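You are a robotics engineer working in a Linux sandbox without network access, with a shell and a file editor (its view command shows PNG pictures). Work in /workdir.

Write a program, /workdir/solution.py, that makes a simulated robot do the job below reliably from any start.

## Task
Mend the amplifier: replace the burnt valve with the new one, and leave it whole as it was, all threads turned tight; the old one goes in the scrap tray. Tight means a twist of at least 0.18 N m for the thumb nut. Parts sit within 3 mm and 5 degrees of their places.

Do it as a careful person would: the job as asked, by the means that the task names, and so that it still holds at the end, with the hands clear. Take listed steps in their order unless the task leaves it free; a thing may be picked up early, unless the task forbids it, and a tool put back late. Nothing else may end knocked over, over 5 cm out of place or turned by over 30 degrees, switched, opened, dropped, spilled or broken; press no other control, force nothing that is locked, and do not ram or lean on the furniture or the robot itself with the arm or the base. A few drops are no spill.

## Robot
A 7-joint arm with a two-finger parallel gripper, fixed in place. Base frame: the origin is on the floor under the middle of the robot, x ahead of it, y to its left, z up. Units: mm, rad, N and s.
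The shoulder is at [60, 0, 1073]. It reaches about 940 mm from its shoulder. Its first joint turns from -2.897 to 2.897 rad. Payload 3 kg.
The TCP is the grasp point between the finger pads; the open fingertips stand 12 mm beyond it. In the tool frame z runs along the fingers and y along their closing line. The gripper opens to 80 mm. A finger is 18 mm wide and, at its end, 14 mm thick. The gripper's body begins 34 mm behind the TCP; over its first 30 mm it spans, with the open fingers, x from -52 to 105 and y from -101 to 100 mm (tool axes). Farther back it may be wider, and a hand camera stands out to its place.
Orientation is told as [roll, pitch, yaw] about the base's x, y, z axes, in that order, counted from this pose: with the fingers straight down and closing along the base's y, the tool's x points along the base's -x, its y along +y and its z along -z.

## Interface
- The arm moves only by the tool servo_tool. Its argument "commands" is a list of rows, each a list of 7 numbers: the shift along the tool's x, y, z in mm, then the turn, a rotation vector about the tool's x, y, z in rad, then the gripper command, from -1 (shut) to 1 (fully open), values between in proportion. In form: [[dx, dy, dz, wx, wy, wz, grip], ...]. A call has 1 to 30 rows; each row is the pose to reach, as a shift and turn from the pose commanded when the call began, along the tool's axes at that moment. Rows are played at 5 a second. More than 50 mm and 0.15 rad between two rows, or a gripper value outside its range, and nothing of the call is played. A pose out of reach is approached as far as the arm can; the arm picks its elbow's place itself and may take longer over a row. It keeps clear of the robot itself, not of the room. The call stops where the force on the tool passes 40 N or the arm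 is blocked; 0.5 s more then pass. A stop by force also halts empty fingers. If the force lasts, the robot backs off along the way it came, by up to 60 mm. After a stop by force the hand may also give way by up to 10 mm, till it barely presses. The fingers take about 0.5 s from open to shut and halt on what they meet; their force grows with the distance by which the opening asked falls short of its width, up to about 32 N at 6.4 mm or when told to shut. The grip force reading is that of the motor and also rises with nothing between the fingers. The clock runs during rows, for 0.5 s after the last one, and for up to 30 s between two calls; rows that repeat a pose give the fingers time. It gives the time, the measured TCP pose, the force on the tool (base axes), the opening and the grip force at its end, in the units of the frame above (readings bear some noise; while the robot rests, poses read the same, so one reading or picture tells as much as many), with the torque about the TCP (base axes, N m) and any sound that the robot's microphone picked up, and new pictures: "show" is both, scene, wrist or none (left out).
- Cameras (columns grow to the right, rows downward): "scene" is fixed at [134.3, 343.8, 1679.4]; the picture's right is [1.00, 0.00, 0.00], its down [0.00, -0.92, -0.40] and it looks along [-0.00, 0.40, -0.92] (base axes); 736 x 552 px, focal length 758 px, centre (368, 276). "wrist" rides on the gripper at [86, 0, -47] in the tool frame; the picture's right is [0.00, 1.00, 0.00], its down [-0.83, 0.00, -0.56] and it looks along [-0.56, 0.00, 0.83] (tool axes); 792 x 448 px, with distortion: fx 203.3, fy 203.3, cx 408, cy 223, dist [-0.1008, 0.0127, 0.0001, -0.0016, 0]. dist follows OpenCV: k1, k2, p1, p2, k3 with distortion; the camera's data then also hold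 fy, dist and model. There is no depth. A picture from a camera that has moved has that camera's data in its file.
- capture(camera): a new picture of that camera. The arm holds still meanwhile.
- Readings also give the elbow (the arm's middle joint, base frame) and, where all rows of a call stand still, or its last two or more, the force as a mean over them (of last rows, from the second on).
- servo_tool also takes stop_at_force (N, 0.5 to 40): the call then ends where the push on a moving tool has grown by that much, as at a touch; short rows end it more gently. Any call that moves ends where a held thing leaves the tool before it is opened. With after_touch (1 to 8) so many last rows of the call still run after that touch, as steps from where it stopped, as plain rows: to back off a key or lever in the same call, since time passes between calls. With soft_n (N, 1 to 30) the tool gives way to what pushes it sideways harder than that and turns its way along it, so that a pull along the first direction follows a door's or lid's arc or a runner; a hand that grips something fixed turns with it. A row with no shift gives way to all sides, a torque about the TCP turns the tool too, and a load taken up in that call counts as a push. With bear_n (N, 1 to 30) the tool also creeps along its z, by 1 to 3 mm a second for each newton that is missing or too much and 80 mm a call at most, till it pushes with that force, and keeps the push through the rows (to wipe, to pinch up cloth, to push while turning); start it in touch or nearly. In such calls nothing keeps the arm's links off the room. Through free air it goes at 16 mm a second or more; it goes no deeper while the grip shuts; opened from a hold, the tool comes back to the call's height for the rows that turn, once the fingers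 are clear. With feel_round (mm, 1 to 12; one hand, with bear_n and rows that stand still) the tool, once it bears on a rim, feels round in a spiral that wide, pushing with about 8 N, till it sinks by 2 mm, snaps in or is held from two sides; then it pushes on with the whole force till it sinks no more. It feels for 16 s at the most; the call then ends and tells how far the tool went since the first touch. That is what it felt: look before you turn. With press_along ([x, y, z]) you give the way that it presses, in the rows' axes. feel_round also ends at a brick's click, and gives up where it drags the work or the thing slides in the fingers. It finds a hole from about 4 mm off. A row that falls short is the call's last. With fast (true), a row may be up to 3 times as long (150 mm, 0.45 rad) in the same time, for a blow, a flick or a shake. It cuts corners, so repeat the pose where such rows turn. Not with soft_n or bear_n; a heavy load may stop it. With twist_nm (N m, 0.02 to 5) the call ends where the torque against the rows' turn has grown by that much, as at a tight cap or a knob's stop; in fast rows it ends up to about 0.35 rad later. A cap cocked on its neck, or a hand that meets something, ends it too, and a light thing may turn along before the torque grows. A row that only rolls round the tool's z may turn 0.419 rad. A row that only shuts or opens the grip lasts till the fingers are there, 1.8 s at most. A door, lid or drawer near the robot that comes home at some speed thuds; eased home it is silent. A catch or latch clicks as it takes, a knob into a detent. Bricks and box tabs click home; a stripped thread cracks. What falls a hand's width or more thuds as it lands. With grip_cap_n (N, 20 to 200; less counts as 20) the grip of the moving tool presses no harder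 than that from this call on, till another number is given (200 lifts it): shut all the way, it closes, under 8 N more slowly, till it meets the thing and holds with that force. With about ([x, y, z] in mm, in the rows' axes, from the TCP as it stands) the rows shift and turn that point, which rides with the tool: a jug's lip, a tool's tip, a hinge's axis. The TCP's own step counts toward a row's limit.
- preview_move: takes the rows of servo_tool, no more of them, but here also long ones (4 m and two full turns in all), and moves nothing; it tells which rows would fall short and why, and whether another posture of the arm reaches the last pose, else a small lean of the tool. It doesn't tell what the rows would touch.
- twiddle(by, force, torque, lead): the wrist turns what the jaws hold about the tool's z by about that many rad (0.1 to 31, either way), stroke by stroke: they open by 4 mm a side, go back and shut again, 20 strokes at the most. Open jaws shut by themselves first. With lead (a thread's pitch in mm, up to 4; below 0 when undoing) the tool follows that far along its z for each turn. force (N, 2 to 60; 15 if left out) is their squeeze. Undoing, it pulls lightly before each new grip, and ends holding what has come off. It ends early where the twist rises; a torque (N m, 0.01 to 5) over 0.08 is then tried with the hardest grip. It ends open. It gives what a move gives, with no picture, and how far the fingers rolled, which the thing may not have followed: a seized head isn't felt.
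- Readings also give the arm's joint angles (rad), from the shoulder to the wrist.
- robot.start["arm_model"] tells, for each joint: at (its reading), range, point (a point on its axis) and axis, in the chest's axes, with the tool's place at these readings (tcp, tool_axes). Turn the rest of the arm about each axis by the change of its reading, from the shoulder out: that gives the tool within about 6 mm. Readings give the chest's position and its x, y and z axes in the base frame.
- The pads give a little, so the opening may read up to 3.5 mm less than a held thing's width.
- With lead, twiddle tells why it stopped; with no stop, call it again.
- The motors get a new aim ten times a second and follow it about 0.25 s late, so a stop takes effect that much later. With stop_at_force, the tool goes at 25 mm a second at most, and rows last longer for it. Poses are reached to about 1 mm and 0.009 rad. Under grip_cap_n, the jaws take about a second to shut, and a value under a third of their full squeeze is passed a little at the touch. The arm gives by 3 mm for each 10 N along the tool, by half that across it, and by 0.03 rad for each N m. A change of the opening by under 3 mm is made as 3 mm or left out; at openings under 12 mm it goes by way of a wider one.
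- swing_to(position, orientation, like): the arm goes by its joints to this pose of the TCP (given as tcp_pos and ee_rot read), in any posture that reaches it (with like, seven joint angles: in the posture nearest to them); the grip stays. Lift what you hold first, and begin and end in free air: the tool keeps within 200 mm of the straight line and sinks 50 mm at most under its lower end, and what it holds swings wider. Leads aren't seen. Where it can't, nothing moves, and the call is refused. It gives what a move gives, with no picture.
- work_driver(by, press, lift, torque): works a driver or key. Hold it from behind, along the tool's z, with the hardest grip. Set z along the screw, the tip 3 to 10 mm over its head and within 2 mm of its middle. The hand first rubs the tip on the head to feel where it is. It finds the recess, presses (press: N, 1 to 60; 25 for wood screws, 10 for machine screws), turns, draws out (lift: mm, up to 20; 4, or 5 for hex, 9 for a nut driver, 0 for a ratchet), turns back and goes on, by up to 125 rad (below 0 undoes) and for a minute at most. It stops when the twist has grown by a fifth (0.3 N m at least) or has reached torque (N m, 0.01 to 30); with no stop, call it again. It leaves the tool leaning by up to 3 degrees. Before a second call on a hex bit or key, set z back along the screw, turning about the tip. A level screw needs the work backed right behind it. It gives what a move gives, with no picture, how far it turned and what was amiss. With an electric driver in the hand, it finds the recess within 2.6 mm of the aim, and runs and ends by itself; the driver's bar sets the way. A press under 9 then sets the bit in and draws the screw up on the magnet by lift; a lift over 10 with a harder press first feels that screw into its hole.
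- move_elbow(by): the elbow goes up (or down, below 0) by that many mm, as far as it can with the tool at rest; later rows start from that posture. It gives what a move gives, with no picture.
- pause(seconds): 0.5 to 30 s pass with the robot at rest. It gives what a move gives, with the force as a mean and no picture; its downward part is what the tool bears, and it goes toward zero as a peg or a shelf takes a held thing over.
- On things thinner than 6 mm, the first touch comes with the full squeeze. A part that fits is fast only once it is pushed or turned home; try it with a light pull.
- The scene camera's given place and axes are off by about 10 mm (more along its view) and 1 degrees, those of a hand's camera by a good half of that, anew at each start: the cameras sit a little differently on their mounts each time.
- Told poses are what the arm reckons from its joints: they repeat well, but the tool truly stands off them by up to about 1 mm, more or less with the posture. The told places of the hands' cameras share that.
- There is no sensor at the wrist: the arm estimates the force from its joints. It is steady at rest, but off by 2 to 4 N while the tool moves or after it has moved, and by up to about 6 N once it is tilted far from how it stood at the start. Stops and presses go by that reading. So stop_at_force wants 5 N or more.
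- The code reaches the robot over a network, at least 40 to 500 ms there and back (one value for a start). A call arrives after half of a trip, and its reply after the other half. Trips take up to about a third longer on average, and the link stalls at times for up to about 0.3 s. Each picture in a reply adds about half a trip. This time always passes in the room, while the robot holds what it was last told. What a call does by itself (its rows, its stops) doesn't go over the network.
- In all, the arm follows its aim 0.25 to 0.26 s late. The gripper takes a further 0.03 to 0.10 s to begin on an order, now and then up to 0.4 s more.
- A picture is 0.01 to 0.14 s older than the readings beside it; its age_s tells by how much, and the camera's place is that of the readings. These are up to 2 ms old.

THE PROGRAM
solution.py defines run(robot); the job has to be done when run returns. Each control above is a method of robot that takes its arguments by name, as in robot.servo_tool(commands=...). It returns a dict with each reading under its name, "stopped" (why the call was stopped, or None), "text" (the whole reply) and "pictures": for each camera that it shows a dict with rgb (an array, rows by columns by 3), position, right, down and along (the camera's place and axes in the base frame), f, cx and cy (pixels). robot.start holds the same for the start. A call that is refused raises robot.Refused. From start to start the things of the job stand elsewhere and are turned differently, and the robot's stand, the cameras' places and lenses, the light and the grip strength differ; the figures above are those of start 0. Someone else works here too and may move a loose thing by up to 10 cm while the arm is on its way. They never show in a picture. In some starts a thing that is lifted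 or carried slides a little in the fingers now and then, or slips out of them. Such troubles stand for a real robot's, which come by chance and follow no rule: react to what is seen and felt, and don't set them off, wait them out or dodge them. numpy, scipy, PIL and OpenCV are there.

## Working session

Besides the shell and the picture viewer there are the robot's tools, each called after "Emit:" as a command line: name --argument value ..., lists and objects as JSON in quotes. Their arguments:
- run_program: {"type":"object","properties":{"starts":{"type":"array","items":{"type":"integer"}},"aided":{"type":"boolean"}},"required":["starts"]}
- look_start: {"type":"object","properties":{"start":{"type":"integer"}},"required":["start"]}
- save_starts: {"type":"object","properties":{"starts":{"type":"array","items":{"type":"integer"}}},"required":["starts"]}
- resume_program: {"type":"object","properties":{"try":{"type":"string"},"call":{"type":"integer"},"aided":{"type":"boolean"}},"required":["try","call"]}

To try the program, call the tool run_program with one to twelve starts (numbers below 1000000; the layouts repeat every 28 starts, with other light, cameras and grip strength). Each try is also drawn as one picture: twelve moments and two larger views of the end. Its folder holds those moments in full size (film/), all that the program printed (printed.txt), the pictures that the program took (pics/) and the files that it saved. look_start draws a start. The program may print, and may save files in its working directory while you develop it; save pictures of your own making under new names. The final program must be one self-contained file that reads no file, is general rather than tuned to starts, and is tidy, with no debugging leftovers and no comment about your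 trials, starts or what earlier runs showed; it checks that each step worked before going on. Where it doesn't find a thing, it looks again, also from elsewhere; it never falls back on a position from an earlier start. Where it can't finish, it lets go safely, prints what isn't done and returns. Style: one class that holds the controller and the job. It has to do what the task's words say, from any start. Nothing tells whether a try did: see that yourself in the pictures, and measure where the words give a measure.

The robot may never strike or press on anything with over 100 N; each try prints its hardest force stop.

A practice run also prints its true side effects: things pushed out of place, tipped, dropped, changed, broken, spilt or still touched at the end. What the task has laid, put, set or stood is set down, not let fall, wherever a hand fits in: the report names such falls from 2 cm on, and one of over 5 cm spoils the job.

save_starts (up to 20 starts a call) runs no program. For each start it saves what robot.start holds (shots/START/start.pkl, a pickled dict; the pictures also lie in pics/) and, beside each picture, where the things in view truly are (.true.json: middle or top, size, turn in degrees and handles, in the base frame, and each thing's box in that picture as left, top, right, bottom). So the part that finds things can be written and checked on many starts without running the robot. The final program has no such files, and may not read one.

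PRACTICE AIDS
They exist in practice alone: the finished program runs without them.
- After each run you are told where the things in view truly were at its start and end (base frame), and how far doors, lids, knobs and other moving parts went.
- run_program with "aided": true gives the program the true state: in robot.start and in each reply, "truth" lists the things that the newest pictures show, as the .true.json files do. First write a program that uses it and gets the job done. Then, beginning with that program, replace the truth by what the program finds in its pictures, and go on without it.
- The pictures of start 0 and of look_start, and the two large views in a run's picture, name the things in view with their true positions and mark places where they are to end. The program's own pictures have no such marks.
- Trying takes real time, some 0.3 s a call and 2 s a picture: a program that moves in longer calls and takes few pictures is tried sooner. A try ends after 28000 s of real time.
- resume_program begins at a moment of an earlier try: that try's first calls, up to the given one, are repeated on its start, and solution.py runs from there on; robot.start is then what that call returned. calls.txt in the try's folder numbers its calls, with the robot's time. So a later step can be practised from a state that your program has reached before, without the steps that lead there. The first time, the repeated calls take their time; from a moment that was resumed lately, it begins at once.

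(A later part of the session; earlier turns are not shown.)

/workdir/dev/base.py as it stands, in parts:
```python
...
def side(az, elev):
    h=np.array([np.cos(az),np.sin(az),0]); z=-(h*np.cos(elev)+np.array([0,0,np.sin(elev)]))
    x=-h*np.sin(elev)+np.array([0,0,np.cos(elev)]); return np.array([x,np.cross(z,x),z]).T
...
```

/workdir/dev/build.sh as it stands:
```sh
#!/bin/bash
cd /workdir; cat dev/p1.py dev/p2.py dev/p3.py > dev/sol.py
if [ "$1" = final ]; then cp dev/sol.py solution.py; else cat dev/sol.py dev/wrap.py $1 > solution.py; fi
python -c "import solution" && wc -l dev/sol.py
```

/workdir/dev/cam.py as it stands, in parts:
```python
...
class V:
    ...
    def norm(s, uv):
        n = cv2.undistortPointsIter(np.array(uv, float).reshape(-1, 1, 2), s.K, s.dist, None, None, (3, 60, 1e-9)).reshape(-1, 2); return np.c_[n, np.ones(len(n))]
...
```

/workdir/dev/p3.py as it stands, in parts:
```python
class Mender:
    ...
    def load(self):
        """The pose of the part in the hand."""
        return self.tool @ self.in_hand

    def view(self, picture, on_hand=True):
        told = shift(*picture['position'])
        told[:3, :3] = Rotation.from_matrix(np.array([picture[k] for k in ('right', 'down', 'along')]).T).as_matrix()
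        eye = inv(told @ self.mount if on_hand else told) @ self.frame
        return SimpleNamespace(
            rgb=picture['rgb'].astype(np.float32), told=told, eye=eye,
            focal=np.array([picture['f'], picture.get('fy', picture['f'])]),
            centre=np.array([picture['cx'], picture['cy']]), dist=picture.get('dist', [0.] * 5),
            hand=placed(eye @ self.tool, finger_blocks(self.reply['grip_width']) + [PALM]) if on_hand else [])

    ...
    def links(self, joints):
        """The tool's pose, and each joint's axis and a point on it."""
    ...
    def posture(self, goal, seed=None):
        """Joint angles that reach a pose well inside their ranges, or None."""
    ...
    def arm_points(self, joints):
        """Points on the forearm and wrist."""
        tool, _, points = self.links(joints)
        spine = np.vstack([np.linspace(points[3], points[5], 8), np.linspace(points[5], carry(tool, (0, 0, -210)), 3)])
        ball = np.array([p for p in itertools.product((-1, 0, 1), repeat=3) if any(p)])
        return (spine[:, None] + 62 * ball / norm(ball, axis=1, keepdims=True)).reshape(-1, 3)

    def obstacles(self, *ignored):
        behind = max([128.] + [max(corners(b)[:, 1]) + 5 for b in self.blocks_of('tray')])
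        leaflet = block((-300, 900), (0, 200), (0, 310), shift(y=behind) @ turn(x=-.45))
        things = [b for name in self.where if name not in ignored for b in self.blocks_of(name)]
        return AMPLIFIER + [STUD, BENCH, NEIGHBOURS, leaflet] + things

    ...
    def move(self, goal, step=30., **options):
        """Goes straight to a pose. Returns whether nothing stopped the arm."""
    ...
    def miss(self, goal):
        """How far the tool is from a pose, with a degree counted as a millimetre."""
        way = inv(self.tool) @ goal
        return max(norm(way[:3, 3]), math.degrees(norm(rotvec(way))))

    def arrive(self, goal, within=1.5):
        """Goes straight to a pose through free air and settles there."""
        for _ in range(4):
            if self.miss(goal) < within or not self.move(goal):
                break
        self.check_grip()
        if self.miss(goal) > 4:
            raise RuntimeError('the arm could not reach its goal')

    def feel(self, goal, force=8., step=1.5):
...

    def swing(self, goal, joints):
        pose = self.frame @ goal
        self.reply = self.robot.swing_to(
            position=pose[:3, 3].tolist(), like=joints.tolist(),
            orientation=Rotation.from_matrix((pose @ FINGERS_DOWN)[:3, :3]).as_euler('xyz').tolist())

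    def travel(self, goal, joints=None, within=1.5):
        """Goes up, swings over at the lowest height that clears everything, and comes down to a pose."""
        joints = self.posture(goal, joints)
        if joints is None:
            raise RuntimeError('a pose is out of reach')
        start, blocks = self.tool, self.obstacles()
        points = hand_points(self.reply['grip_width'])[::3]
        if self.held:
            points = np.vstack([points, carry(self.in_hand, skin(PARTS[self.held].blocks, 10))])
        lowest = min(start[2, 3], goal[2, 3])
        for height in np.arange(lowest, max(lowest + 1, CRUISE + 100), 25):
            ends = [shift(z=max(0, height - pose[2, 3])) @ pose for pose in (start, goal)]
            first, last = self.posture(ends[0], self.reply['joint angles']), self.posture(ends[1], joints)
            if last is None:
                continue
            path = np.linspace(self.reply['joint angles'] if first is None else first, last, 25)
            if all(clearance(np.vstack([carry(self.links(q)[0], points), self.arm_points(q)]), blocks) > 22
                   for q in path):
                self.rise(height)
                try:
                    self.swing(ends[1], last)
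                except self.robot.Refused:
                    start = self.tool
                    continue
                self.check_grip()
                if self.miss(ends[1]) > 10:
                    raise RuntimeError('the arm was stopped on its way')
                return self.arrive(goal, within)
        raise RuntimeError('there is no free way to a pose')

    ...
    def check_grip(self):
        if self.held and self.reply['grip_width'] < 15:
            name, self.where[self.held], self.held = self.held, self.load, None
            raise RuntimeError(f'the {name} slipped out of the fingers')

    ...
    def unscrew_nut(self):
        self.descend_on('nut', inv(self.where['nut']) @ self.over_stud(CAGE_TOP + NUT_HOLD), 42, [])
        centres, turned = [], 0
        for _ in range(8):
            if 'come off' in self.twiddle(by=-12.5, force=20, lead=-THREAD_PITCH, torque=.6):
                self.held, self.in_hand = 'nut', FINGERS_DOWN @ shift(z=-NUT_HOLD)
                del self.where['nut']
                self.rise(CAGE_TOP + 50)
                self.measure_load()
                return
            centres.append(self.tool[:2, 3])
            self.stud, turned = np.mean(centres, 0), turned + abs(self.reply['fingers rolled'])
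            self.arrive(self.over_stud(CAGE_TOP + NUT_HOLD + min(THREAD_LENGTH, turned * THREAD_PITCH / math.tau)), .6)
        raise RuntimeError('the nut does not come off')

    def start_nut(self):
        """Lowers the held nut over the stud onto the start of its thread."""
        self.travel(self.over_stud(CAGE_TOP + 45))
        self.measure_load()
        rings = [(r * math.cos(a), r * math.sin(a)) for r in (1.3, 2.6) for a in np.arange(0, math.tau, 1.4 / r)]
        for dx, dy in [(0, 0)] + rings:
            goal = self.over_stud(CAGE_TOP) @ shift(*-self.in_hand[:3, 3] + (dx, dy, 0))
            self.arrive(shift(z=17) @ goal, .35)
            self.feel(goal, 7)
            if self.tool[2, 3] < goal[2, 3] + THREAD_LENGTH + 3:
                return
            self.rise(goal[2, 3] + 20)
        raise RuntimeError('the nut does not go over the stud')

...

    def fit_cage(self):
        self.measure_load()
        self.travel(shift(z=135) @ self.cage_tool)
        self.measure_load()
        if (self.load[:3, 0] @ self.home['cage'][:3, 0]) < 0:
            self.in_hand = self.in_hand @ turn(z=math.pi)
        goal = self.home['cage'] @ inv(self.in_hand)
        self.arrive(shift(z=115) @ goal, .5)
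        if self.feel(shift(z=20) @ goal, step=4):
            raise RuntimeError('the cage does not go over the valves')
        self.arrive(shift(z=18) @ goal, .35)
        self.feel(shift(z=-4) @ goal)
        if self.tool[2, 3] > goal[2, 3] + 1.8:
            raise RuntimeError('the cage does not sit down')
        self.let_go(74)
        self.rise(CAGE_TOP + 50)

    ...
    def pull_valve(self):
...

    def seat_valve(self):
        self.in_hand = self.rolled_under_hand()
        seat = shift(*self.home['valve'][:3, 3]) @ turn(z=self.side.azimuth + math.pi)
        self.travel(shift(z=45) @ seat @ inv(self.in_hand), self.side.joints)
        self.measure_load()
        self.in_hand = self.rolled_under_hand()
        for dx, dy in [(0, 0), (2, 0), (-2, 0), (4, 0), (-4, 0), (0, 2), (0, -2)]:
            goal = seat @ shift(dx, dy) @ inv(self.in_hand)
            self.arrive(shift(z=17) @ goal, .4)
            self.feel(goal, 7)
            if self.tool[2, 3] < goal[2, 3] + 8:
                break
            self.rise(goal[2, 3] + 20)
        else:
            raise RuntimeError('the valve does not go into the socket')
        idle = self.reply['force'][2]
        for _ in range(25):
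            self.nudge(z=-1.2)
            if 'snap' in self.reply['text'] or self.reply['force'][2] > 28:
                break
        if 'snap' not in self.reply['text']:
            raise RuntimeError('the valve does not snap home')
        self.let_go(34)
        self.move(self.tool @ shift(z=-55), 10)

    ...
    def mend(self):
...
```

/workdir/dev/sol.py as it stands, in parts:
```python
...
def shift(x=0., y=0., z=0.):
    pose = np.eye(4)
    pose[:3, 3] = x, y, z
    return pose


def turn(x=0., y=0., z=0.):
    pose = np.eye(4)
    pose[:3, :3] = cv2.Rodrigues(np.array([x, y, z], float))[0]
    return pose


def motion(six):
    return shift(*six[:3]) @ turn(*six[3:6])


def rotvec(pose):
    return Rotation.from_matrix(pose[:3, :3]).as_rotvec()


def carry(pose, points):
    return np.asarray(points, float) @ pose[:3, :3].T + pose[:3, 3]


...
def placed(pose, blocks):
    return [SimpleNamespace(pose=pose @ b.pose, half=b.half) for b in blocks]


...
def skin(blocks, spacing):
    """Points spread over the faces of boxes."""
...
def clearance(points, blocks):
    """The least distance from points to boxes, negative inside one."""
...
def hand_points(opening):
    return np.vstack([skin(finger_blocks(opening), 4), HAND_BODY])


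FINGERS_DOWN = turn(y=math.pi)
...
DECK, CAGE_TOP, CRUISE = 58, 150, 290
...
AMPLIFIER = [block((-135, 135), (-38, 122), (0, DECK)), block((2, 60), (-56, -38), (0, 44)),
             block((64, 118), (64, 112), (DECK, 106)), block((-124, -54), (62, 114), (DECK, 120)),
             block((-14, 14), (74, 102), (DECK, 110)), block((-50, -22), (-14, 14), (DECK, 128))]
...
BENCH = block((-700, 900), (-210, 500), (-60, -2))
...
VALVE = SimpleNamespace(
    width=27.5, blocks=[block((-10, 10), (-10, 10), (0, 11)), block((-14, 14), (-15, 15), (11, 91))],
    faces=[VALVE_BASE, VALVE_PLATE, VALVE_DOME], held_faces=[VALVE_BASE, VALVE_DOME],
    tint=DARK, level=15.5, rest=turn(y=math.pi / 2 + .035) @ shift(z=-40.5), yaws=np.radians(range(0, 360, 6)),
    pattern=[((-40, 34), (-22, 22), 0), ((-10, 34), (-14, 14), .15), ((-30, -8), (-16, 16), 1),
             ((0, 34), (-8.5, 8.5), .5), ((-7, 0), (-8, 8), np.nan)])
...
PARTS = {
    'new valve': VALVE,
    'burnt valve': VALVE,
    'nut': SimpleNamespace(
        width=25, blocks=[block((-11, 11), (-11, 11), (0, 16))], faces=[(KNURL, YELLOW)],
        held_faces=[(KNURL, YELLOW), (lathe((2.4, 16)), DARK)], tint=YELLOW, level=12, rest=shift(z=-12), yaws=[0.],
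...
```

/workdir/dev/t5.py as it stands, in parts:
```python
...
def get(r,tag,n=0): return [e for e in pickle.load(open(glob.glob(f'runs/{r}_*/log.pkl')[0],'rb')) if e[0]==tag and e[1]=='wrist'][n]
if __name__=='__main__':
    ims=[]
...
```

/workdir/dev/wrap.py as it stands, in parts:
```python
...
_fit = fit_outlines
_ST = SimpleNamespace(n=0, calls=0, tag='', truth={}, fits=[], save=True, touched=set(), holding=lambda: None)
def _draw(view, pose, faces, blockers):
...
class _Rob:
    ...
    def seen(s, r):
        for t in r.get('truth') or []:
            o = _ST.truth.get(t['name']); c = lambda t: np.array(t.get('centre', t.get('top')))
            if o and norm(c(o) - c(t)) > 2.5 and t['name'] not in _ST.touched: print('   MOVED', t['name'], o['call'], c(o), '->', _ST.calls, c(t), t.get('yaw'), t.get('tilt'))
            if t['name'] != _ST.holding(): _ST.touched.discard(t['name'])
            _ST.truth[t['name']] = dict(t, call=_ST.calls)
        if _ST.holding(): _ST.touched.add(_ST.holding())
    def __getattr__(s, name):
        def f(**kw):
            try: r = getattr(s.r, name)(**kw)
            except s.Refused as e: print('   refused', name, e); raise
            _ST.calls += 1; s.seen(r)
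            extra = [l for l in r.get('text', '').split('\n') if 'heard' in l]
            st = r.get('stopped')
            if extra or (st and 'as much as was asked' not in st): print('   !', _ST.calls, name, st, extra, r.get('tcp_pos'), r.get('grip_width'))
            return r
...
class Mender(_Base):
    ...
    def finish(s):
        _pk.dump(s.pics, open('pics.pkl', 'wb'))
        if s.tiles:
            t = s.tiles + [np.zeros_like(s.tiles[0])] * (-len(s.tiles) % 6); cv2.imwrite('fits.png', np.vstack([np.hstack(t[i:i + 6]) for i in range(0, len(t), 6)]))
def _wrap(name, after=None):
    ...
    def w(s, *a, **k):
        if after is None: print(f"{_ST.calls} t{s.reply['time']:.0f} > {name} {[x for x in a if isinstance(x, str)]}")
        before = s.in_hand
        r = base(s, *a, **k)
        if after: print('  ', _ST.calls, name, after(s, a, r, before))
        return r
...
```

```bash
cd /workdir; cat runs/019_start0/printed.txt | cut -c1-200
```

```text
0 t0 > find_amplifier []
   MOVED machine head 17 [527. 579. 764.] -> 17 [600. 579. 764.] 5.0 0
   MOVED machine head 17 [600. 579. 764.] -> 17 [665. 579. 764.] -4.0 0
   MOVED machine head 17 [665. 579. 764.] -> 18 [527. 579. 764.] -8.0 0
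   MOVED machine head 18 [527. 579. 764.] -> 18 [600. 579. 764.] 5.0 0
   MOVED machine head 18 [600. 579. 764.] -> 18 [665. 579. 764.] -4.0 0
   18 spot tray [256.2,47.4,0.2] err [0.8,1.8,-0.6] tilt None vs 0.0
   18 spot holder [219.9,-98.4,0.0] err [-0.3,1.0,-0.7] tilt 0 vs 0.0
   18 spot new valve [98.0,-63.6,16.8] err [-1.0,1.4,-0.5] tilt 92 vs 92.0
   18 calibrate True share 0.17 err [-0.3,1.2,-0.8] tilt 0 vs 0.0 mount [3.4,-3.9,5.4]
18 t42 > plan_side []
18 t42 > unscrew_nut []
   MOVED machine head 18 [665. 579. 764.] -> 19 [527. 579. 764.] -8.0 0
   MOVED machine head 19 [527. 579. 764.] -> 19 [600. 579. 764.] 5.0 0
   MOVED machine head 19 [600. 579. 764.] -> 19 [665. 579. 764.] -4.0 0
   26 feel False at [0.6,-0.7,165.8] goal [-0.1,-0.7,165.2] F [1.3, -0.7, 2.4]
   30 descend_on nut share 1.00 tool [0.4,-0.6,165.4] open 42.0
   31 twiddle [0.4,-1.2,166.4]  rolled -12.497 w 40.2
   36 twiddle [0.2,-1.3,169.0]  rolled -12.497 w 39.9
   38 twiddle [0.2,-1.7,170.3]  rolled -12.497 w 38.8
   MOVED thumb nut 39 [ 40. 706. 903.] -> 40 [ 40. 706. 907.] -177.0 0
   ! 40 twiddle it has come off its thread and is still held [] [39.6, 706.2, 913.7] 25.2
   40 twiddle [-0.1,-1.0,174.5] it has come off its thread and is still held rolled -3.491 w 25.2
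   MOVED thumb nut 40 [ 40. 706. 907.] -> 41 [ 40. 706. 933.] -177.0 0
   42 measure_load nut share 0.94 moved [1.1,0.6,0.0] [-0.0,-1.3,-0.0] w 24.8 err [-0.4,1.2,-0.0] tilt 0 vs 1.3
42 t256 > park []
   MOVED machine head 19 [665. 579. 764.] -> 44 [527. 579. 764.] -8.0 0
   MOVED machine head 44 [527. 579. 764.] -> 44 [600. 579. 764.] 5.0 0
   MOVED machine head 44 [600. 579. 764.] -> 44 [665. 579. 764.] -4.0 0
   MOVED machine head 44 [665. 579. 764.] -> 44 [738. 579. 764.] 9.0 0
   MOVED machine head 44 [738. 579. 764.] -> 45 [527. 579. 764.] -8.0 0
   MOVED machine head 45 [527. 579. 764.] -> 45 [600. 579. 764.] 5.0 0
   MOVED machine head 45 [600. 579. 764.] -> 45 [665. 579. 764.] -4.0 0
   MOVED machine head 45 [665. 579. 764.] -> 45 [738. 579. 764.] 9.0 0
   MOVED machine head 45 [738. 579. 764.] -> 46 [527. 579. 764.] -8.0 0
   MOVED machine head 46 [527. 579. 764.] -> 46 [600. 579. 764.] 5.0 0
   MOVED machine head 46 [600. 579. 764.] -> 46 [665. 579. 764.] -4.0 0
   MOVED machine head 46 [665. 579. 764.] -> 46 [738. 579. 764.] 9.0 0
   MOVED machine head 46 [738. 579. 764.] -> 47 [527. 579. 764.] -8.0 0
   MOVED machine head 47 [527. 579. 764.] -> 47 [600. 579. 764.] 5.0 0
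   MOVED machine head 47 [600. 579. 764.] -> 47 [665. 579. 764.] -4.0 0
   MOVED machine head 47 [665. 579. 764.] -> 47 [738. 579. 764.] 9.0 0
   47 feel True at [376.0,-135.6,15.1] goal [376.1,-135.6,3.0] F [1.3, -1.6, 1.7]
   MOVED machine head 47 [738. 579. 764.] -> 48 [527. 579. 764.] -8.0 0
   MOVED machine head 48 [527. 579. 764.] -> 48 [600. 579. 764.] 5.0 0
   MOVED machine head 48 [600. 579. 764.] -> 48 [665. 579. 764.] -4.0 0
   MOVED machine head 48 [665. 579. 764.] -> 48 [738. 579. 764.] 9.0 0
   48 let_go tool [376.0,-135.6,15.1]
   MOVED machine head 48 [738. 579. 764.] -> 49 [527. 579. 764.] -8.0 0
   MOVED machine head 49 [527. 579. 764.] -> 49 [600. 579. 764.] 5.0 0
   MOVED machine head 49 [600. 579. 764.] -> 49 [665. 579. 764.] -4.0 0
   MOVED machine head 49 [665. 579. 764.] -> 49 [738. 579. 764.] 9.0 0
49 t278 > lift_cage []
   MOVED machine head 49 [738. 579. 764.] -> 50 [527. 579. 764.] -8.0 0
   MOVED machine head 50 [527. 579. 764.] -> 50 [600. 579. 764.] 5.0 0
   MOVED machine head 50 [600. 579. 764.] -> 50 [665. 579. 764.] -4.0 0
   MOVED machine head 50 [665. 579. 764.] -> 50 [738. 579. 764.] 9.0 0
   MOVED machine head 50 [738. 579. 764.] -> 51 [527. 579. 764.] -8.0 0
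   MOVED machine head 51 [527. 579. 764.] -> 51 [600. 579. 764.] 5.0 0
   MOVED machine head 51 [600. 579. 764.] -> 51 [665. 579. 764.] -4.0 0
   MOVED machine head 51 [665. 579. 764.] -> 51 [738. 579. 764.] 9.0 0
   57 feel False at [-0.2,-0.7,135.5] goal [0.1,-0.7,135.1] F [0.4, 0.3, 0.3]
   57 descend_on cage share 0.94 tool [-0.2,-0.7,135.5] open 74.0
   59 measure_load cage share 0.95 moved [0.6,-0.6,-0.3] [0.1,-0.4,0.0] w 53.9 err [0.1,0.2,-0.3] tilt 0 vs 0.4
61 t300 > park []
   65 feel True at [-105.3,-113.1,77.8] goal [-105.7,-114.1,65.1] F [2.8, 0.1, 0.8]
   66 let_go tool [-105.4,-113.0,77.7]
67 t316 > locate ['tray']
   MOVED machine head 51 [738. 579. 764.] -> 70 [527. 579. 764.] -8.0 0
   MOVED machine head 70 [527. 579. 764.] -> 70 [600. 579. 764.] 5.0 0
   MOVED machine head 70 [600. 579. 764.] -> 71 [527. 579. 764.] -8.0 0
   MOVED machine head 71 [527. 579. 764.] -> 71 [600. 579. 764.] 5.0 0
   MOVED machine head 71 [600. 579. 764.] -> 72 [527. 579. 764.] -8.0 0
   MOVED machine head 72 [527. 579. 764.] -> 72 [600. 579. 764.] 5.0 0
   72 spot tray [255.2,46.5,0.9] err [-0.1,0.9,0.2] tilt None vs 0.0
72 t327 > pull_valve []
   MOVED machine head 72 [600. 579. 764.] -> 73 [527. 579. 764.] -8.0 0
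   MOVED machine head 73 [527. 579. 764.] -> 73 [600. 579. 764.] 5.0 0
   MOVED machine head 73 [600. 579. 764.] -> 75 [527. 579. 764.] -8.0 0
   81 feel False at [37.2,-0.0,113.1] goal [36.8,-0.5,113.3] F [2.2, -2.1, 2.0]
   85 measure_load burnt valve share 0.94 moved [1.3,1.0,-0.8] [0.0,-0.0,0.7] w 26.9 err [1.4,0.8,1.4] tilt 1 vs 0.7
   ! 86 servo_tool None ['heard: pop'] [75.8, 706.7, 877.1] 26.9
   88 measure_load burnt valve share 0.91 moved [0.8,0.3,0.1] [-0.0,0.0,-0.1] w 26.9 err [1.2,0.3,2.0] tilt 1 vs 0.8
88 t357 > lay_in_tray []
   refused swing_to it found no way there; nothing moved
   refused swing_to it found no way there; nothing moved
   refused swing_to it found no way there; nothing moved
FAILED Traceback (most recent call last):
  File "solution.py", line 1142, in run
    try: m.mend()
         ~~~~~~^^
  File "solution.py", line 1043, in mend
    self.lay_in_tray()
    ~~~~~~~~~~~~~~~~^^
  File "solution.py", line 1122, in w
    r = base(s, *a, **k)
  File "solution.py", line 953, in lay_in_tray
    self.lay_down(choice[1], 42)
    ~~~~~~~~~~~~~^^^^^^^^^^^^^^^
  File "solution.py", line 738, in lay_down
    self.travel(shift(z=15) @ goal)
    ~~~~~~~~~~~^^^^^^^^^^^^^^^^^^^^
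  File "solution.py", line 533, in travel
    raise RuntimeError('there is no free way to a pose')
RuntimeError: there is no free way to a pose

END calls 91 time 363.7 cpu 38 side -42 [1.3,0.8,0.04,1.78,1.91,1.17,0.53]
```

```bash
cd /workdir && ls shots/0 shots/0/pics; python - <<'E'
import json,glob
for f in glob.glob('shots/0/pics/*.true.json'): print(f, open(f).read()[:1500])
E
tail -8 runs/019_start0/calls.txt | cut -c1-300
```

```text
shots/0:
pics
start.pkl

shots/0/pics:
000_scene.json
000_scene.png
000_scene.true.json
000_wrist.json
000_wrist.png
000_wrist.true.json
shots/0/pics/000_wrist.true.json {"time_s": 0.0, "things": [{"name": "valve cage", "centre": [40.0, 706.0, 844.0], "size": [120.0, 54.0, 92.0], "yaw": 0.0, "tilt": 0, "foot_top_z": [798.0, 890.0], "box": [580, -67, 794, 29]}, {"name": "rectifier", "centre": [4.0, 706.0, 828.0], "size": [32.0, 32.0, 81.0], "yaw": 0.0, "tilt": 0, "foot_top_z": [787.0, 868.0]}, {"name": "new valve", "centre": [122.0, 600.0, 755.0], "size": [32.0, 32.0, 91.0], "yaw": -27.0, "tilt": 92, "foot_top_z": [733.0, 778.0], "box": [484, 21, 544, 70]}, {"name": "thumb nut", "centre": [40.0, 706.0, 898.0], "size": [25.0, 25.0, 16.0], "yaw": 0.0, "tilt": 0, "foot_top_z": [890.0, 906.0]}, {"name": "burnt valve", "centre": [76.0, 706.0, 833.0], "size": [32.0, 32.0, 91.0], "yaw": 0.0, "tilt": 0, "foot_top_z": [787.0, 878.0], "box": [598, -37, 713, 20]}, {"name": "scrap", "top": [295.0, 753.0, 744.0], "size": [144.0, 104.0], "yaw": 0.0}, {"name": "valve holder", "centre": [260.0, 608.0, 749.0], "size": [60.0, 60.0, 18.0], "yaw": 0.0, "tilt": 0, "foot_top_z": [740.0, 758.0], "box": [478, 119, 522, 158]}, {"name": "machine head", "centre": [527.0, 579.0, 764.0], "size": [30.0, 66.0, 48.0], "yaw": -8.0, "tilt": 0, "foot_top_z": [740.0,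 788.0], "box": [448, 244, 476, 264]}]}
shots/0/pics/000_scene.true.json {"time_s": 0.0, "things": [{"name": "valve cage", "centre": [40.0, 706.0, 844.0], "size": [120.0, 54.0, 92.0], "yaw": 0.0, "tilt": 0, "foot_top_z": [798.0, 890.0], "box": [236, 239, 345, 311]}, {"name": "rectifier", "centre": [4.0, 706.0, 828.0], "size": [32.0, 32.0, 81.0], "yaw": 0.0, "tilt": 0, "foot_top_z": [787.0, 868.0], "box": [250, 260, 280, 302]}, {"name": "new valve", "centre": [122.0, 600.0, 755.0], "size": [32.0, 32.0, 91.0], "yaw": -27.0, "tilt": 92, "foot_top_z": [733.0, 778.0], "box": [339, 347, 383, 418]}, {"name": "thumb nut", "centre": [40.0, 706.0, 898.0], "size": [25.0, 25.0, 16.0], "yaw": 0.0, "tilt": 0, "foot_top_z": [890.0, 906.0], "box": [277, 244, 301, 268]}, {"name": "burnt valve", "centre": [76.0, 706.0, 833.0], "size": [32.0, 32.0, 91.0], "yaw": 0.0, "tilt": 0, "foot_top_z": [787.0, 878.0], "box": [313, 257, 338, 302]}, {"name": "scrap", "top": [295.0, 753.0, 744.0], "size": [144.0, 104.0], "yaw": 0.0}, {"name": "valve holder", "centre": [260.0, 608.0, 749.0], "size": [60.0, 60.0, 18.0], "yaw": 0.0, "tilt": 0, "foot_top_z": [740.0, 758.0], "box": [446, 354, 497, 404]}, {"name": "machine head", "centre": [527.0, 579.0, 764.0], "size": [30.0, 66.0, 48.0], "yaw": -8.0, "tilt": 0, "foot_top_z": [740.0, 788.0]}]}
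84 350.8 s servo_tool
85 351.3 s capture
86 355.2 s servo_tool
87 356.8 s servo_tool
88 357.1 s capture
89 360.0 s servo_tool
90 361.9 s servo_tool
91 363.7 s servo_tool
```

```bash
cd /workdir && python - <<'E'
p=open('dev/p3.py').read()
a=p.index("    def swing("); b=p.index("    def travel(")
p=p[:a]+'''    def swing(self, goal, joints):
        """Goes to a posture with all joints turning evenly, in legs that are short enough to keep to that way."""
        start = np.array(self.reply['joint angles'])
        legs = math.ceil(abs((joints - start) * [1, 1, 1, 1, 1, 1, .4]).max() + 1e-6)
        for like in np.linspace(start, joints, legs + 1)[1:]:
            pose = self.frame @ (goal if np.allclose(like, joints) else self.links(like)[0])
            self.reply = self.robot.swing_to(
                position=pose[:3, 3].tolist(), like=like.tolist(),
                orientation=Rotation.from_matrix((pose @ FINGERS_DOWN)[:3, :3]).as_euler('xyz').tolist())
            self.check_grip()
            if self.miss(inv(self.frame) @ pose) > 10:
                raise RuntimeError('the arm was stopped on its way')

'''+p[b:]
p=p.replace("""                self.check_grip()
                if self.miss(ends[1]) > 10:
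                    raise RuntimeError('the arm was stopped on its way')
                return self.arrive""","""                return self.arrive""")
open('dev/p3.py','w').write(p)
p=open('dev/wrap.py').read()
p=p.replace("if o and norm(c(o)","if o and t['name'] != 'machine head' and norm(c(o)")
p=p.replace("print('   refused', name, e); raise","_ST.calls += 1; print('   refused', name, e); raise")
p=p.replace("""        before = s.in_hand
""","""        if after is None: _ST.snaps[_ST.calls] = _pk.dumps({k: v for k, v in vars(s).items() if k not in ('robot', 'tiles', 'pics', 'reply')})
        before = s.in_hand
""").replace("touched=set(),","touched=set(), snaps={},")
p=p.replace("        _pk.dump(s.pics, open('pics.pkl', 'wb'))","        _pk.dump(s.pics, open('pics.pkl', 'wb')); _pk.dump(_ST.snaps, open('snaps.pkl', 'wb'))")
open('dev/wrap.py','w').write(p)
E
cat > dev/dry.py <<'E'
"kinematic dry run: perception replaced by truth"
import sys,json,glob,pickle,time,traceback; sys.path.insert(0,'dev')
import sol
from sol import *
class Fake:
    class Refused(Exception): pass
    def __init__(s,start): s.start=start; s.q=np.array(start['joint angles']); s.w=80.; s.worst=(99,''); s.calls=0
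    def rep(s,stopped=None,text=''):
        m=s.m; T=m.frame@m.links(s.q)[0]; s.calls+=1
        return {'tcp_pos':T[:3,3].tolist(),'ee_rot':Rotation.from_matrix((T@FINGERS_DOWN)[:3,:3]).as_euler('xyz').tolist(),'joint angles':s.q.tolist(),'grip_width':s.w,'stopped':stopped,'text':text+' snap','force':[0,0,0],'moment':[0,0,.3*(s.w<30)],'time':0,'fingers rolled':12.5}
    def ik(s,goal,q):
        m=s.m
        for _ in range(12):
            tool,axes,points=m.links(q); miss=np.r_[(goal-tool)[:3,3]/300,rotvec(goal@inv(tool))]
            if norm(miss)<2e-4: break
            J=np.vstack([np.cross(axes,tool[:3,3]-points).T/300,axes.T]); q=np.clip(q+J.T@inv(J@J.T+1e-4*np.eye(6))@miss,*m.limits.T)
        return q,norm(miss)
    def check(s):
        m=s.m
        if m.frame[2,3]==0: return
        T=m.links(s.q)[0]; obs=[b for b in m.obstacles(getattr(m,'target',None)) if b is not BENCH]
        g=min(clearance(carry(T,hand_points(s.w)[::2]),obs),clearance(m.arm_points(s.q),obs))
        if g<s.worst[0]: s.worst=(round(g,1),[f.name for f in traceback.extract_stack() if f.filename.endswith('sol.py')][1:4])
    def servo_tool(s,commands,**o):
        T=s.m.links(s.q)[0]
        for r in commands:
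            s.q,e=s.ik(T@motion(r),s.q)
            if e>.01: print('    short',round(e,3),np.round(s.q,2),[f.name for f in traceback.extract_stack() if f.filename.endswith('sol.py')][1:]); break
        op=(r[6]+1)*40; s.w=op if op>5 else (s.w if s.m.held else PARTS[s.m.target].width); s.check()
        return s.rep()
    def swing_to(s,position,orientation,like):
        T=shift(*position); T[:3,:3]=Rotation.from_euler('xyz',orientation).as_matrix()
        s.q,e=s.ik(inv(s.m.frame)@T@FINGERS_DOWN,np.array(like)); s.check(); return s.rep()
    def twiddle(s,by,**o):
        if by<0: s.w=25; return s.rep('come off')
        s.w=39; return s.rep('twist')
class Dry(Mender):
    def look(s,camera='wrist'): s.nlook=getattr(s,'nlook',0)+1; return SimpleNamespace(eye=np.eye(4))
    def refine(s,name,pose,*a,**k): return pose,1.
    def spot(s,name,views,*a,**k): return s.where.get(name) if views else None
    def measure_load(s,*a,**k): return 1.
    def is_burnt(s,*a): return True
    def descend_on(s,name,*a): s.target=name; super().descend_on(name,*a)
    def let_go(s,o):
        if s.held: s.target=s.held
        super().let_go(o)
    def feel(s,goal,*a,**k):
        who=traceback.extract_stack()[-2].name
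        up={'lay_down':12,'start_nut':5,'fit_cage':4 if goal[2,3]<140 else 0,'seat_valve':5}.get(who,0)
        s.move(shift(z=up)@goal); return up>0
    def find_amplifier(s):
        s.frame=s.A; s.where={'cage':shift(z=DECK),'nut':shift(z=CAGE_TOP)}
        s.where.update(s.things)
sol.fit_outlines=lambda views,f,faces,spread,*a,**k:(np.zeros(len(spread)),1.)
def layout(k,rng):
    st=pickle.load(open(f'shots/{k}/start.pkl','rb')); T={t['name']:t for f in glob.glob(f'shots/{k}/pics/*.true.json') for t in json.load(open(f))['things']}
    c=T['valve cage']; A=shift(*c['centre'][:2],740)@turn(z=np.radians(c['yaw'])); rel=lambda t,key='centre':inv(A)@shift(*t[key][:2],740)@turn(z=np.radians(t['yaw']))
    th={}
    if 'scrap' in T: th['tray']=rel(T['scrap'],'top')
    else: th['tray']=shift(255,47)
    if 'valve holder' in T: th['holder']=rel(T['valve holder'])
    p=rel(T['new valve'])[:3,3] if 'new valve' in T else np.array([90,-100,0])
    obs=AMPLIFIER+[b for n in th for b in placed(th[n],PARTS[n].blocks)]
    for i in range(200):
        v=shift(*p[:2]+rng.normal(size=2)*i/10,VALVE.level)@turn(z=rng.uniform(0,6.28))@VALVE.rest
        if clearance(carry(v,skin(VALVE.blocks,5)),obs)>2: break
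    th['new valve']=v
    return st,A,th
if __name__=='__main__':
    for k in map(int,sys.argv[2:]):
        st,A,th=layout(k,np.random.default_rng(k+100*int(sys.argv[1]))); r=Fake(st); m=Dry(r); r.m=m; m.A,m.things=A,th; m.reply=r.rep(); t=time.process_time()
        try: m.mend(); res='ok'
        except Exception as e: res=f'FAIL {e!r} '+str([f.name for f in traceback.extract_tb(e.__traceback__)][1:])
        print(k,res,'calls',r.calls,'looks',getattr(m,'nlook',0),'worst',r.worst,'az',m.side and round(math.degrees(m.side.azimuth)),'cpu',round(time.process_time()-t),flush=True)
E
dev/build.sh; export OMP_NUM_THREADS=1 OPENBLAS_NUM_THREADS=1; (python dev/dry.py 0 $(seq 0 13) > /tmp/d1 2>&1 &  python dev/dry.py 0 $(seq 14 27) > /tmp/d2 2>&1; wait); cat /tmp/d1 /tmp/d2 | cut -c1-220
```

```text
1059 dev/sol.py
0 FAIL RuntimeError('the fingers missed the burnt valve') ['mend', 'pull_valve', 'shut_on'] calls 37 looks 5 worst (np.float64(-2.4), ['pull_valve', 'move', 'play']) az -42 cpu 10
1 FAIL RuntimeError('the fingers missed the burnt valve') ['mend', 'pull_valve', 'shut_on'] calls 38 looks 5 worst (np.float64(-2.4), ['pull_valve', 'move', 'play']) az -35 cpu 10
2 FAIL RuntimeError('the fingers missed the burnt valve') ['mend', 'pull_valve', 'shut_on'] calls 39 looks 5 worst (np.float64(-2.4), ['pull_valve', 'move', 'play']) az -42 cpu 11
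3 FAIL RuntimeError('the fingers missed the burnt valve') ['mend', 'pull_valve', 'shut_on'] calls 38 looks 5 worst (np.float64(-2.4), ['pull_valve', 'move', 'play']) az -35 cpu 10
4 FAIL RuntimeError('the fingers missed the burnt valve') ['mend', 'pull_valve', 'shut_on'] calls 38 looks 5 worst (np.float64(-2.4), ['pull_valve', 'move', 'play']) az -42 cpu 9
5 FAIL RuntimeError('a pose is out of reach') ['mend', 'park', 'lay_down', 'travel'] calls 22 looks 2 worst (np.float64(3.0), ['unscrew_nut', 'descend_on', 'move']) az -92 cpu 7
6 FAIL RuntimeError('the fingers missed the burnt valve') ['mend', 'pull_valve', 'shut_on'] calls 38 looks 5 worst (np.float64(-2.4), ['pull_valve', 'move', 'play']) az -42 cpu 10
7 FAIL RuntimeError('the fingers missed the burnt valve') ['mend', 'pull_valve', 'shut_on'] calls 38 looks 5 worst (np.float64(0.1), ['pull_valve', 'shut_on', 'jaws']) az -92 cpu 10
8 FAIL RuntimeError('the fingers missed the burnt valve') ['mend', 'pull_valve', 'shut_on'] calls 37 looks 5 worst (np.float64(-2.4), ['pull_valve', 'move', 'play']) az -42 cpu 8
9 FAIL RuntimeError('the fingers missed the burnt valve') ['mend', 'pull_valve', 'shut_on'] calls 38 looks 5 worst (np.float64(-2.4), ['pull_valve', 'move', 'play']) az -35 cpu 7
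10 FAIL RuntimeError('the fingers missed the burnt valve') ['mend', 'pull_valve', 'shut_on'] calls 38 looks 5 worst (np.float64(-2.4), ['pull_valve', 'move', 'play']) az -35 cpu 6
11 FAIL RuntimeError('the fingers missed the burnt valve') ['mend', 'pull_valve', 'shut_on'] calls 39 looks 5 worst (np.float64(-2.4), ['pull_valve', 'move', 'play']) az -35 cpu 6
12 FAIL RuntimeError('the fingers missed the burnt valve') ['mend', 'pull_valve', 'shut_on'] calls 38 looks 5 worst (np.float64(-2.4), ['pull_valve', 'move', 'play']) az -42 cpu 10
13 FAIL RuntimeError('the fingers missed the burnt valve') ['mend', 'pull_valve', 'shut_on'] calls 38 looks 5 worst (np.float64(0.1), ['pull_valve', 'shut_on', 'jaws']) az -92 cpu 8
14 FAIL RuntimeError('the fingers missed the burnt valve') ['mend', 'pull_valve', 'shut_on'] calls 39 looks 5 worst (np.float64(-2.4), ['pull_valve', 'move', 'play']) az -35 cpu 10
15 FAIL RuntimeError('the fingers missed the burnt valve') ['mend', 'pull_valve', 'shut_on'] calls 37 looks 5 worst (np.float64(-2.4), ['pull_valve', 'move', 'play']) az -35 cpu 9
16 FAIL RuntimeError('the fingers missed the burnt valve') ['mend', 'pull_valve', 'shut_on'] calls 40 looks 5 worst (np.float64(-2.4), ['pull_valve', 'move', 'play']) az -42 cpu 11
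17 FAIL RuntimeError('the fingers missed the burnt valve') ['mend', 'pull_valve', 'shut_on'] calls 39 looks 5 worst (np.float64(-2.4), ['pull_valve', 'move', 'play']) az -42 cpu 11
18 FAIL RuntimeError('the fingers missed the burnt valve') ['mend', 'pull_valve', 'shut_on'] calls 38 looks 5 worst (np.float64(-2.4), ['pull_valve', 'move', 'play']) az -42 cpu 11
19 FAIL RuntimeError('the fingers missed the burnt valve') ['mend', 'pull_valve', 'shut_on'] calls 39 looks 5 worst (np.float64(0.1), ['pull_valve', 'shut_on', 'jaws']) az -92 cpu 10
20 FAIL RuntimeError('the fingers missed the burnt valve') ['mend', 'pull_valve', 'shut_on'] calls 38 looks 5 worst (np.float64(-2.4), ['pull_valve', 'move', 'play']) az -42 cpu 11
21 FAIL RuntimeError('the fingers missed the burnt valve') ['mend', 'pull_valve', 'shut_on'] calls 39 looks 5 worst (np.float64(-2.4), ['pull_valve', 'move', 'play']) az -42 cpu 8
22 FAIL RuntimeError('the fingers missed the burnt valve') ['mend', 'pull_valve', 'shut_on'] calls 38 looks 5 worst (np.float64(-2.4), ['pull_valve', 'move', 'play']) az -35 cpu 7
23 FAIL RuntimeError('the fingers missed the burnt valve') ['mend', 'pull_valve', 'shut_on'] calls 39 looks 5 worst (np.float64(0.1), ['pull_valve', 'shut_on', 'jaws']) az -92 cpu 12
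24 FAIL RuntimeError('the fingers missed the burnt valve') ['mend', 'pull_valve', 'shut_on'] calls 37 looks 5 worst (np.float64(0.1), ['pull_valve', 'shut_on', 'jaws']) az -92 cpu 11
25 FAIL RuntimeError('the fingers missed the burnt valve') ['mend', 'pull_valve', 'shut_on'] calls 37 looks 5 worst (np.float64(-2.4), ['pull_valve', 'move', 'play']) az -35 cpu 9
26 FAIL RuntimeError('the fingers missed the burnt valve') ['mend', 'pull_valve', 'shut_on'] calls 38 looks 5 worst (np.float64(-2.4), ['pull_valve', 'move', 'play']) az -42 cpu 8
27 FAIL RuntimeError('the fingers missed the burnt valve') ['mend', 'pull_valve', 'shut_on'] calls 40 looks 5 worst (np.float64(-2.4), ['pull_valve', 'move', 'play']) az -35 cpu 8
```

```bash
cd /workdir && python - <<'E'
p=open('dev/dry.py').read()
p=p.replace("    def let_go(s,o):","    def pull_valve(s): s.target='burnt valve'; super().pull_valve()\n    def let_go(s,o):").replace("round(g,1)","round(float(g),1)")
open('dev/dry.py','w').write(p)
E
cat > dev/dryall.sh <<'E'
export OMP_NUM_THREADS=1 OPENBLAS_NUM_THREADS=1; cd /workdir; (python dev/dry.py $1 $(seq 0 13) > /tmp/d1 2>&1 &  python dev/dry.py $1 $(seq 14 27) > /tmp/d2 2>&1; wait); cat /tmp/d1 /tmp/d2 | cut -c1-220
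E
bash dev/dryall.sh 0
```

```text
0 ok calls 161 looks 17 worst (1.8, ['lay_in_tray', 'lay_down', 'let_go']) az -42 cpu 25
1 ok calls 165 looks 17 worst (1.8, ['lay_in_tray', 'lay_down', 'let_go']) az -35 cpu 19
2 ok calls 145 looks 14 worst (1.8, ['lay_in_tray', 'lay_down', 'let_go']) az -42 cpu 15
3 ok calls 150 looks 14 worst (1.8, ['lay_in_tray', 'lay_down', 'let_go']) az -35 cpu 15
4 ok calls 150 looks 14 worst (1.8, ['lay_in_tray', 'lay_down', 'let_go']) az -42 cpu 16
5 FAIL RuntimeError('a pose is out of reach') ['mend', 'park', 'lay_down', 'travel'] calls 22 looks 2 worst (3.0, ['unscrew_nut', 'descend_on', 'move']) az -92 cpu 6
6 ok calls 162 looks 17 worst (1.8, ['lay_in_tray', 'lay_down', 'let_go']) az -42 cpu 20
7 ok calls 150 looks 14 worst (1.8, ['lay_in_tray', 'lay_down', 'let_go']) az -92 cpu 19
8 FAIL RuntimeError('the hand has no room over the tray') ['mend', 'lay_in_tray'] calls 39 looks 5 worst (3.0, ['unscrew_nut', 'descend_on', 'move']) az -42 cpu 7
9 FAIL RuntimeError('there is no free way to a pose') ['mend', 'seat_valve', 'travel'] calls 75 looks 11 worst (1.8, ['lay_in_tray', 'lay_down', 'let_go']) az -35 cpu 16
10 ok calls 150 looks 14 worst (1.8, ['lay_in_tray', 'lay_down', 'let_go']) az -35 cpu 17
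11 ok calls 167 looks 17 worst (1.8, ['lay_in_tray', 'lay_down', 'let_go']) az -35 cpu 16
12 ok calls 163 looks 17 worst (-0.2, ['lay_in_tray', 'lay_down', 'move']) az -42 cpu 22
13 ok calls 162 looks 17 worst (1.8, ['lay_in_tray', 'lay_down', 'let_go']) az -92 cpu 22
14 ok calls 151 looks 14 worst (1.8, ['lay_in_tray', 'lay_down', 'let_go']) az -35 cpu 21
15 FAIL RuntimeError('the hand has no room over the tray') ['mend', 'lay_in_tray'] calls 39 looks 5 worst (3.0, ['unscrew_nut', 'descend_on', 'move']) az -35 cpu 11
16 ok calls 161 looks 17 worst (1.8, ['lay_in_tray', 'lay_down', 'let_go']) az -42 cpu 22
17 ok calls 164 looks 17 worst (-0.1, ['lay_in_tray', 'lay_down', 'let_go']) az -42 cpu 17
18 ok calls 151 looks 14 worst (1.8, ['lay_in_tray', 'lay_down', 'let_go']) az -42 cpu 14
19 ok calls 167 looks 17 worst (1.8, ['lay_in_tray', 'lay_down', 'let_go']) az -92 cpu 19
20 ok calls 150 looks 14 worst (1.8, ['lay_in_tray', 'lay_down', 'let_go']) az -42 cpu 18
21 ok calls 151 looks 14 worst (1.8, ['lay_in_tray', 'lay_down', 'let_go']) az -42 cpu 18
22 FAIL RuntimeError('a pose is out of reach') ['mend', 'take_new_valve', 'shift_valve', 'descend_on', 'descend_on', 'travel'] calls 52 looks 7 worst (1.8, ['lay_in_tray', 'lay_down', 'let_go']) az -35 cpu 16
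23 ok calls 149 looks 14 worst (1.7, ['lay_in_tray', 'lay_down', 'move']) az -92 cpu 14
24 ok calls 160 looks 17 worst (1.8, ['lay_in_tray', 'lay_down', 'let_go']) az -92 cpu 26
25 ok calls 146 looks 14 worst (1.8, ['lay_in_tray', 'lay_down', 'let_go']) az -35 cpu 22
26 ok calls 150 looks 14 worst (1.8, ['lay_in_tray', 'lay_down', 'let_go']) az -42 cpu 17
27 ok calls 166 looks 17 worst (1.8, ['lay_in_tray', 'lay_down', 'let_go']) az -35 cpu 16
```

```bash
cd /workdir && cat > /tmp/t.py <<'E'
import sys; sys.path.insert(0,'dev')
from dry import *
np.set_printoptions(precision=2,suppress=True,linewidth=160)
for k in range(28):
    st,A,th=layout(k,np.random.default_rng(k)); r=Fake(st); m=Dry(r); m.frame=A
    sh=carry(inv(A)@m.chest,m.arm['point'][1])
    print(k,'shoulder',sh.round(),'dist',round(norm(sh[:2])),'tray',th['tray'][:2,3].round(),round(norm(th['tray'][:2,3]-sh[:2])),'yaw',round(math.degrees(rotvec(th['tray'])[2])),'valve',th['new valve'][:2,3].round(),round(norm(th['new valve'][:2,3]-sh[:2])))
print(m.limits.T, np.array(m.arm['point']), m.arm['tcp'],m.arm['at'])
E
python /tmp/t.py
```

```text
0 shoulder [  20. -706.  333.] dist 706 tray [255.  47.] 789 yaw 0 valve [  43. -116.] 590
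1 shoulder [ 352. -514.  333.] dist 623 tray [255.  47.] 569 yaw 0 valve [303. -95.] 421
2 shoulder [ -30. -656.  333.] dist 657 tray [255.  47.] 759 yaw 0 valve [ 66. -71.] 593
3 shoulder [ 302. -564.  333.] dist 639 tray [255.  47.] 612 yaw 0 valve [ 276. -111.] 453
4 shoulder [ 210. -496.  333.] dist 539 tray [255.  47.] 545 yaw 0 valve [ 259. -148.] 351
5 shoulder [ 510. -396.  333.] dist 646 tray [255.  47.] 511 yaw 0 valve [ 137. -113.] 468
6 shoulder [  52. -513.  333.] dist 516 tray [255.  47.] 596 yaw 0 valve [ 335. -136.] 471
7 shoulder [ 402. -514.  333.] dist 653 tray [255.  47.] 580 yaw 0 valve [ 214. -140.] 419
8 shoulder [ -30. -556.  333.] dist 557 tray [255.  47.] 667 yaw 0 valve [  52. -174.] 391
9 shoulder [ 268. -414.  333.] dist 493 tray [255.  47.] 461 yaw 0 valve [222. -75.] 342
10 shoulder [ 302. -564.  333.] dist 639 tray [255.  47.] 612 yaw 0 valve [ 203. -131.] 444
11 shoulder [ 402. -563.  333.] dist 692 tray [255.  47.] 628 yaw 0 valve [ 135. -108.] 528
12 shoulder [ 168. -463.  333.] dist 492 tray [255.  47.] 518 yaw 0 valve [-48. -66.] 451
13 shoulder [ 453. -513.  333.] dist 684 tray [255.  47.] 595 yaw 0 valve [201. -68.] 511
14 shoulder [ 360. -546.  333.] dist 654 tray [255.  47.] 602 yaw 0 valve [ 106. -123.] 493
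15 shoulder [ 352. -464.  333.] dist 582 tray [255.  47.] 520 yaw 0 valve [-11. -84.] 526
16 shoulder [ -30. -656.  333.] dist 657 tray [255.  47.] 758 yaw 0 valve [  25. -144.] 515
17 shoulder [ 250. -556.  333.] dist 610 tray [  78. -124.] 465 yaw 178 valve [259.  17.] 573
18 shoulder [ 260. -546.  333.] dist 605 tray [255.  47.] 593 yaw 0 valve [ 257. -226.] 320
19 shoulder [ 402. -514.  333.] dist 653 tray [255.  47.] 580 yaw 0 valve [327. -77.] 443
20 shoulder [ 202. -663.  333.] dist 693 tray [255.  47.] 713 yaw 0 valve [ 182. -188.] 476
21 shoulder [ 303. -663.  333.] dist 729 tray [255.  47.] 712 yaw 0 valve [ 331. -135.] 528
22 shoulder [ 260. -446.  333.] dist 516 tray [255.  47.] 493 yaw 0 valve [ 208. -147.] 304
23 shoulder [ 410. -496.  333.] dist 643 tray [320. 119.] 621 yaw -5 valve [277.  56.] 568
24 shoulder [ 510. -396.  333.] dist 646 tray [255.  47.] 511 yaw 0 valve [ 166. -150.] 423
25 shoulder [ 402. -564.  333.] dist 692 tray [255.  47.] 628 yaw 0 valve [ 147. -233.] 417
26 shoulder [ 268. -564.  333.] dist 624 tray [255.  47.] 611 yaw 0 valve [ 278. -116.] 448
27 shoulder [ 402. -564.  333.] dist 692 tray [255.  47.] 628 yaw 0 valve [  27. -164.] 548
[[-2.86 -1.73 -2.86  0.1  -2.86 -0.58 -3.65]
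 [ 2.86  1.73  2.86  3.04  2.86  3.12  2.08]] [[  60.     0.     0. ]
 [  60.     0.     0. ]
 [ -37.1 -123.1  274.4]
 [  12.   -70.8  315.2]
 [ 271.3  219.9  265. ]
 [ 271.3  219.9  265. ]
 [ 329.3  286.1  158. ]] [329.2, 286.1, 58.0] [0.90303, -0.51906, -0.07505, 2.42845, -0.03944, 1.23116, 0.85137]
```

```bash
cd /workdir && cat > /tmp/t.py <<'E'
import sys; sys.path.insert(0,'dev')
from dry import *
np.set_printoptions(precision=2,suppress=True,linewidth=160)
for k in (5,22,9,8,15):
    st,A,th=layout(k,np.random.default_rng(k)); r=Fake(st); m=Dry(r); r.m=m; m.A,m.things=A,th; m.reply=r.rep()
    try: m.mend()
    except Exception as e:
        tb=e.__traceback__
        while tb.tb_next: tb=tb.tb_next
        L=tb.tb_frame.f_locals; print(k,e,{n:v[:3,3] for n,v in m.where.items()})
        if 'options' in L: print(sorted([round(o[0],1) for o in L['options']])[-12:], [m.posture(o[1]) for o in sorted(L['options'],key=lambda o:-o[0])[:5]]); continue
        g=L['goal']; print(g[:3], r.q)
        for dz in (-45,-15,0,30,100,185): print(dz,m.posture(shift(z=dz)@g))
        if 'path' in L: print(L['path'][[0,-1]],L['height'],[round(clearance(np.vstack([carry(m.links(q)[0], L['points']), m.arm_points(q)]), L['blocks'])) for q in L['path']])
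E
python /tmp/t.py
```

```text
5 a pose is out of reach {'tray': array([255.,  47.,   0.]), 'holder': array([220., -98.,   0.]), 'new valve': array([ 137.29, -113.17,   16.92]), 'nut': array([-125., -135.,    0.])}
[[  -1.    0.    0.  355.]
 [   0.    1.   -0. -155.]
 [  -0.   -0.   -1.   92.]] [ 0.91  0.35 -0.    1.76  0.    1.03 -0.66]
-45 [ 1.25  0.16 -0.41  2.95  0.97  0.08  1.45]
-15 [ 1.85 -0.54 -1.67  2.94 -1.33  0.56 -3.26]
0 None
30 None
100 [ 1.55 -1.2  -1.19  2.95 -1.13  1.28 -3.35]
185 [-0.15 -1.03  0.72  2.88  0.64  1.23  1.61]
22 a pose is out of reach {'tray': array([255.,  47.,   0.]), 'holder': array([290., -85.,   0.]), 'new valve': array([ 207.59, -146.6 ,   16.92]), 'nut': array([  -5., -155.,    0.]), 'cage': array([ -65., -115.,   -0.]), 'burnt valve': array([203.32,  64.11,  20.15])}
[[   0.99   -0.08    0.11  248.03]
 [  -0.08   -1.     -0.01 -149.86]
 [   0.11    0.     -0.99   77.51]] [ 0.07 -0.38  0.    2.93  0.    0.59 -0.53]
-45 [-0.18  0.21  0.03  2.87 -1.15  0.13 -0.5 ]
-15 None
0 None
30 None
100 None
185 [ 0.14 -0.73 -0.04  2.91 -0.17  0.99 -1.29]
9 there is no free way to a pose {'tray': array([255.27,  47.38,   0.  ]), 'nut': array([  -5., -155.,    0.]), 'cage': array([ -65., -115.,    0.]), 'burnt valve': array([203.58,  64.48,  20.15])}
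[[ -0.11   0.57  -0.81  37.23]
 [  0.08   0.82   0.57  -0.86]
 [  0.99   0.    -0.14 155.  ]] [ 1.29  1.32 -1.27  2.73  1.6   1.12  0.98]
-45 [-0.66  0.36  0.11  2.68  2.4   1.33  0.04]
-15 [-0.6   0.25  0.07  2.72  2.41  1.29  0.1 ]
0 [-0.57  0.19  0.05  2.74  2.41  1.26  0.14]
30 [-0.52  0.08  0.02  2.76  2.41  1.2   0.2 ]
100 [-0.43 -0.17 -0.05  2.79  2.37  1.03  0.35]
185 [-0.38 -0.41 -0.05  2.76  2.28  0.81  0.56]
[[ 1.35  1.35 -2.23  2.52  0.74  1.65  1.03]
 [-0.4  -0.48 -0.01  2.74  2.23  0.76  0.66]] 371.2209221597874 [99, 99, 99, 99, 99, 99, 99, 82, 56, 35, 22, 14, 5, 12, 12, 12, 18, 22, 31, 28, 37, 62, 91, 99, 99]
8 the hand has no room over the tray {'tray': array([255.,  47.,   0.]), 'holder': array([220., -98.,   0.]), 'new valve': array([  51.9 , -173.78,   16.92]), 'nut': array([ 375., -135.,    0.]), 'cage': array([395.,   5.,   0.])}
[np.float64(-1.4), np.float64(-1.4), np.float64(-0.9), np.float64(-0.9), np.float64(-0.9), np.float64(-0.6), np.float64(-0.6), np.float64(-0.1), np.float64(1.4), np.float64(1.4), np.float64(1.4), np.float64(1.9)] [array([ 1.15,  0.76, -0.01,  1.82, -0.13,  0.48,  0.82]), array([ 1.48,  0.84, -0.35,  1.71,  0.26,  0.64,  1.47]), array([ 1.02,  0.85,  0.1 ,  1.61, -0.01,  0.77, -2.48]), array([ 1.01,  0.86,  0.1 ,  1.59, -0.02,  0.78, -2.49]), array([ 1.14,  0.74, -0.01,  1.87, -0.13,  0.45,  0.81])]
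15 the hand has no room over the tray {'tray': array([254.56,  46.67,   0.  ]), 'holder': array([219.91, -98.29,   0.  ]), 'new valve': array([-10.9 , -83.58,  16.92]), 'nut': array([ 375., -135.,    0.]), 'cage': array([395.,   5.,   0.])}
[np.float64(-1.1), np.float64(-1.1), np.float64(-1.1), np.float64(-1.1), np.float64(-1.0), np.float64(-1.0), np.float64(-1.0), np.float64(-0.1), np.float64(1.4), np.float64(1.4), np.float64(1.5), np.float64(1.7)] [array([ 0.96,  0.52,  0.  ,  2.27,  0.27,  0.39, -2.08]), array([ 0.94,  0.52,  0.  ,  2.28,  0.26,  0.39, -2.1 ]), array([ 1.85,  0.76, -0.76,  2.19,  0.82,  0.6 ,  1.7 ]), array([ 1.35,  0.53, -0.3 ,  2.33,  0.16,  0.29,  1.29]), array([ 1.36,  0.52, -0.3 ,  2.37,  0.16,  0.27,  1.29])]
```

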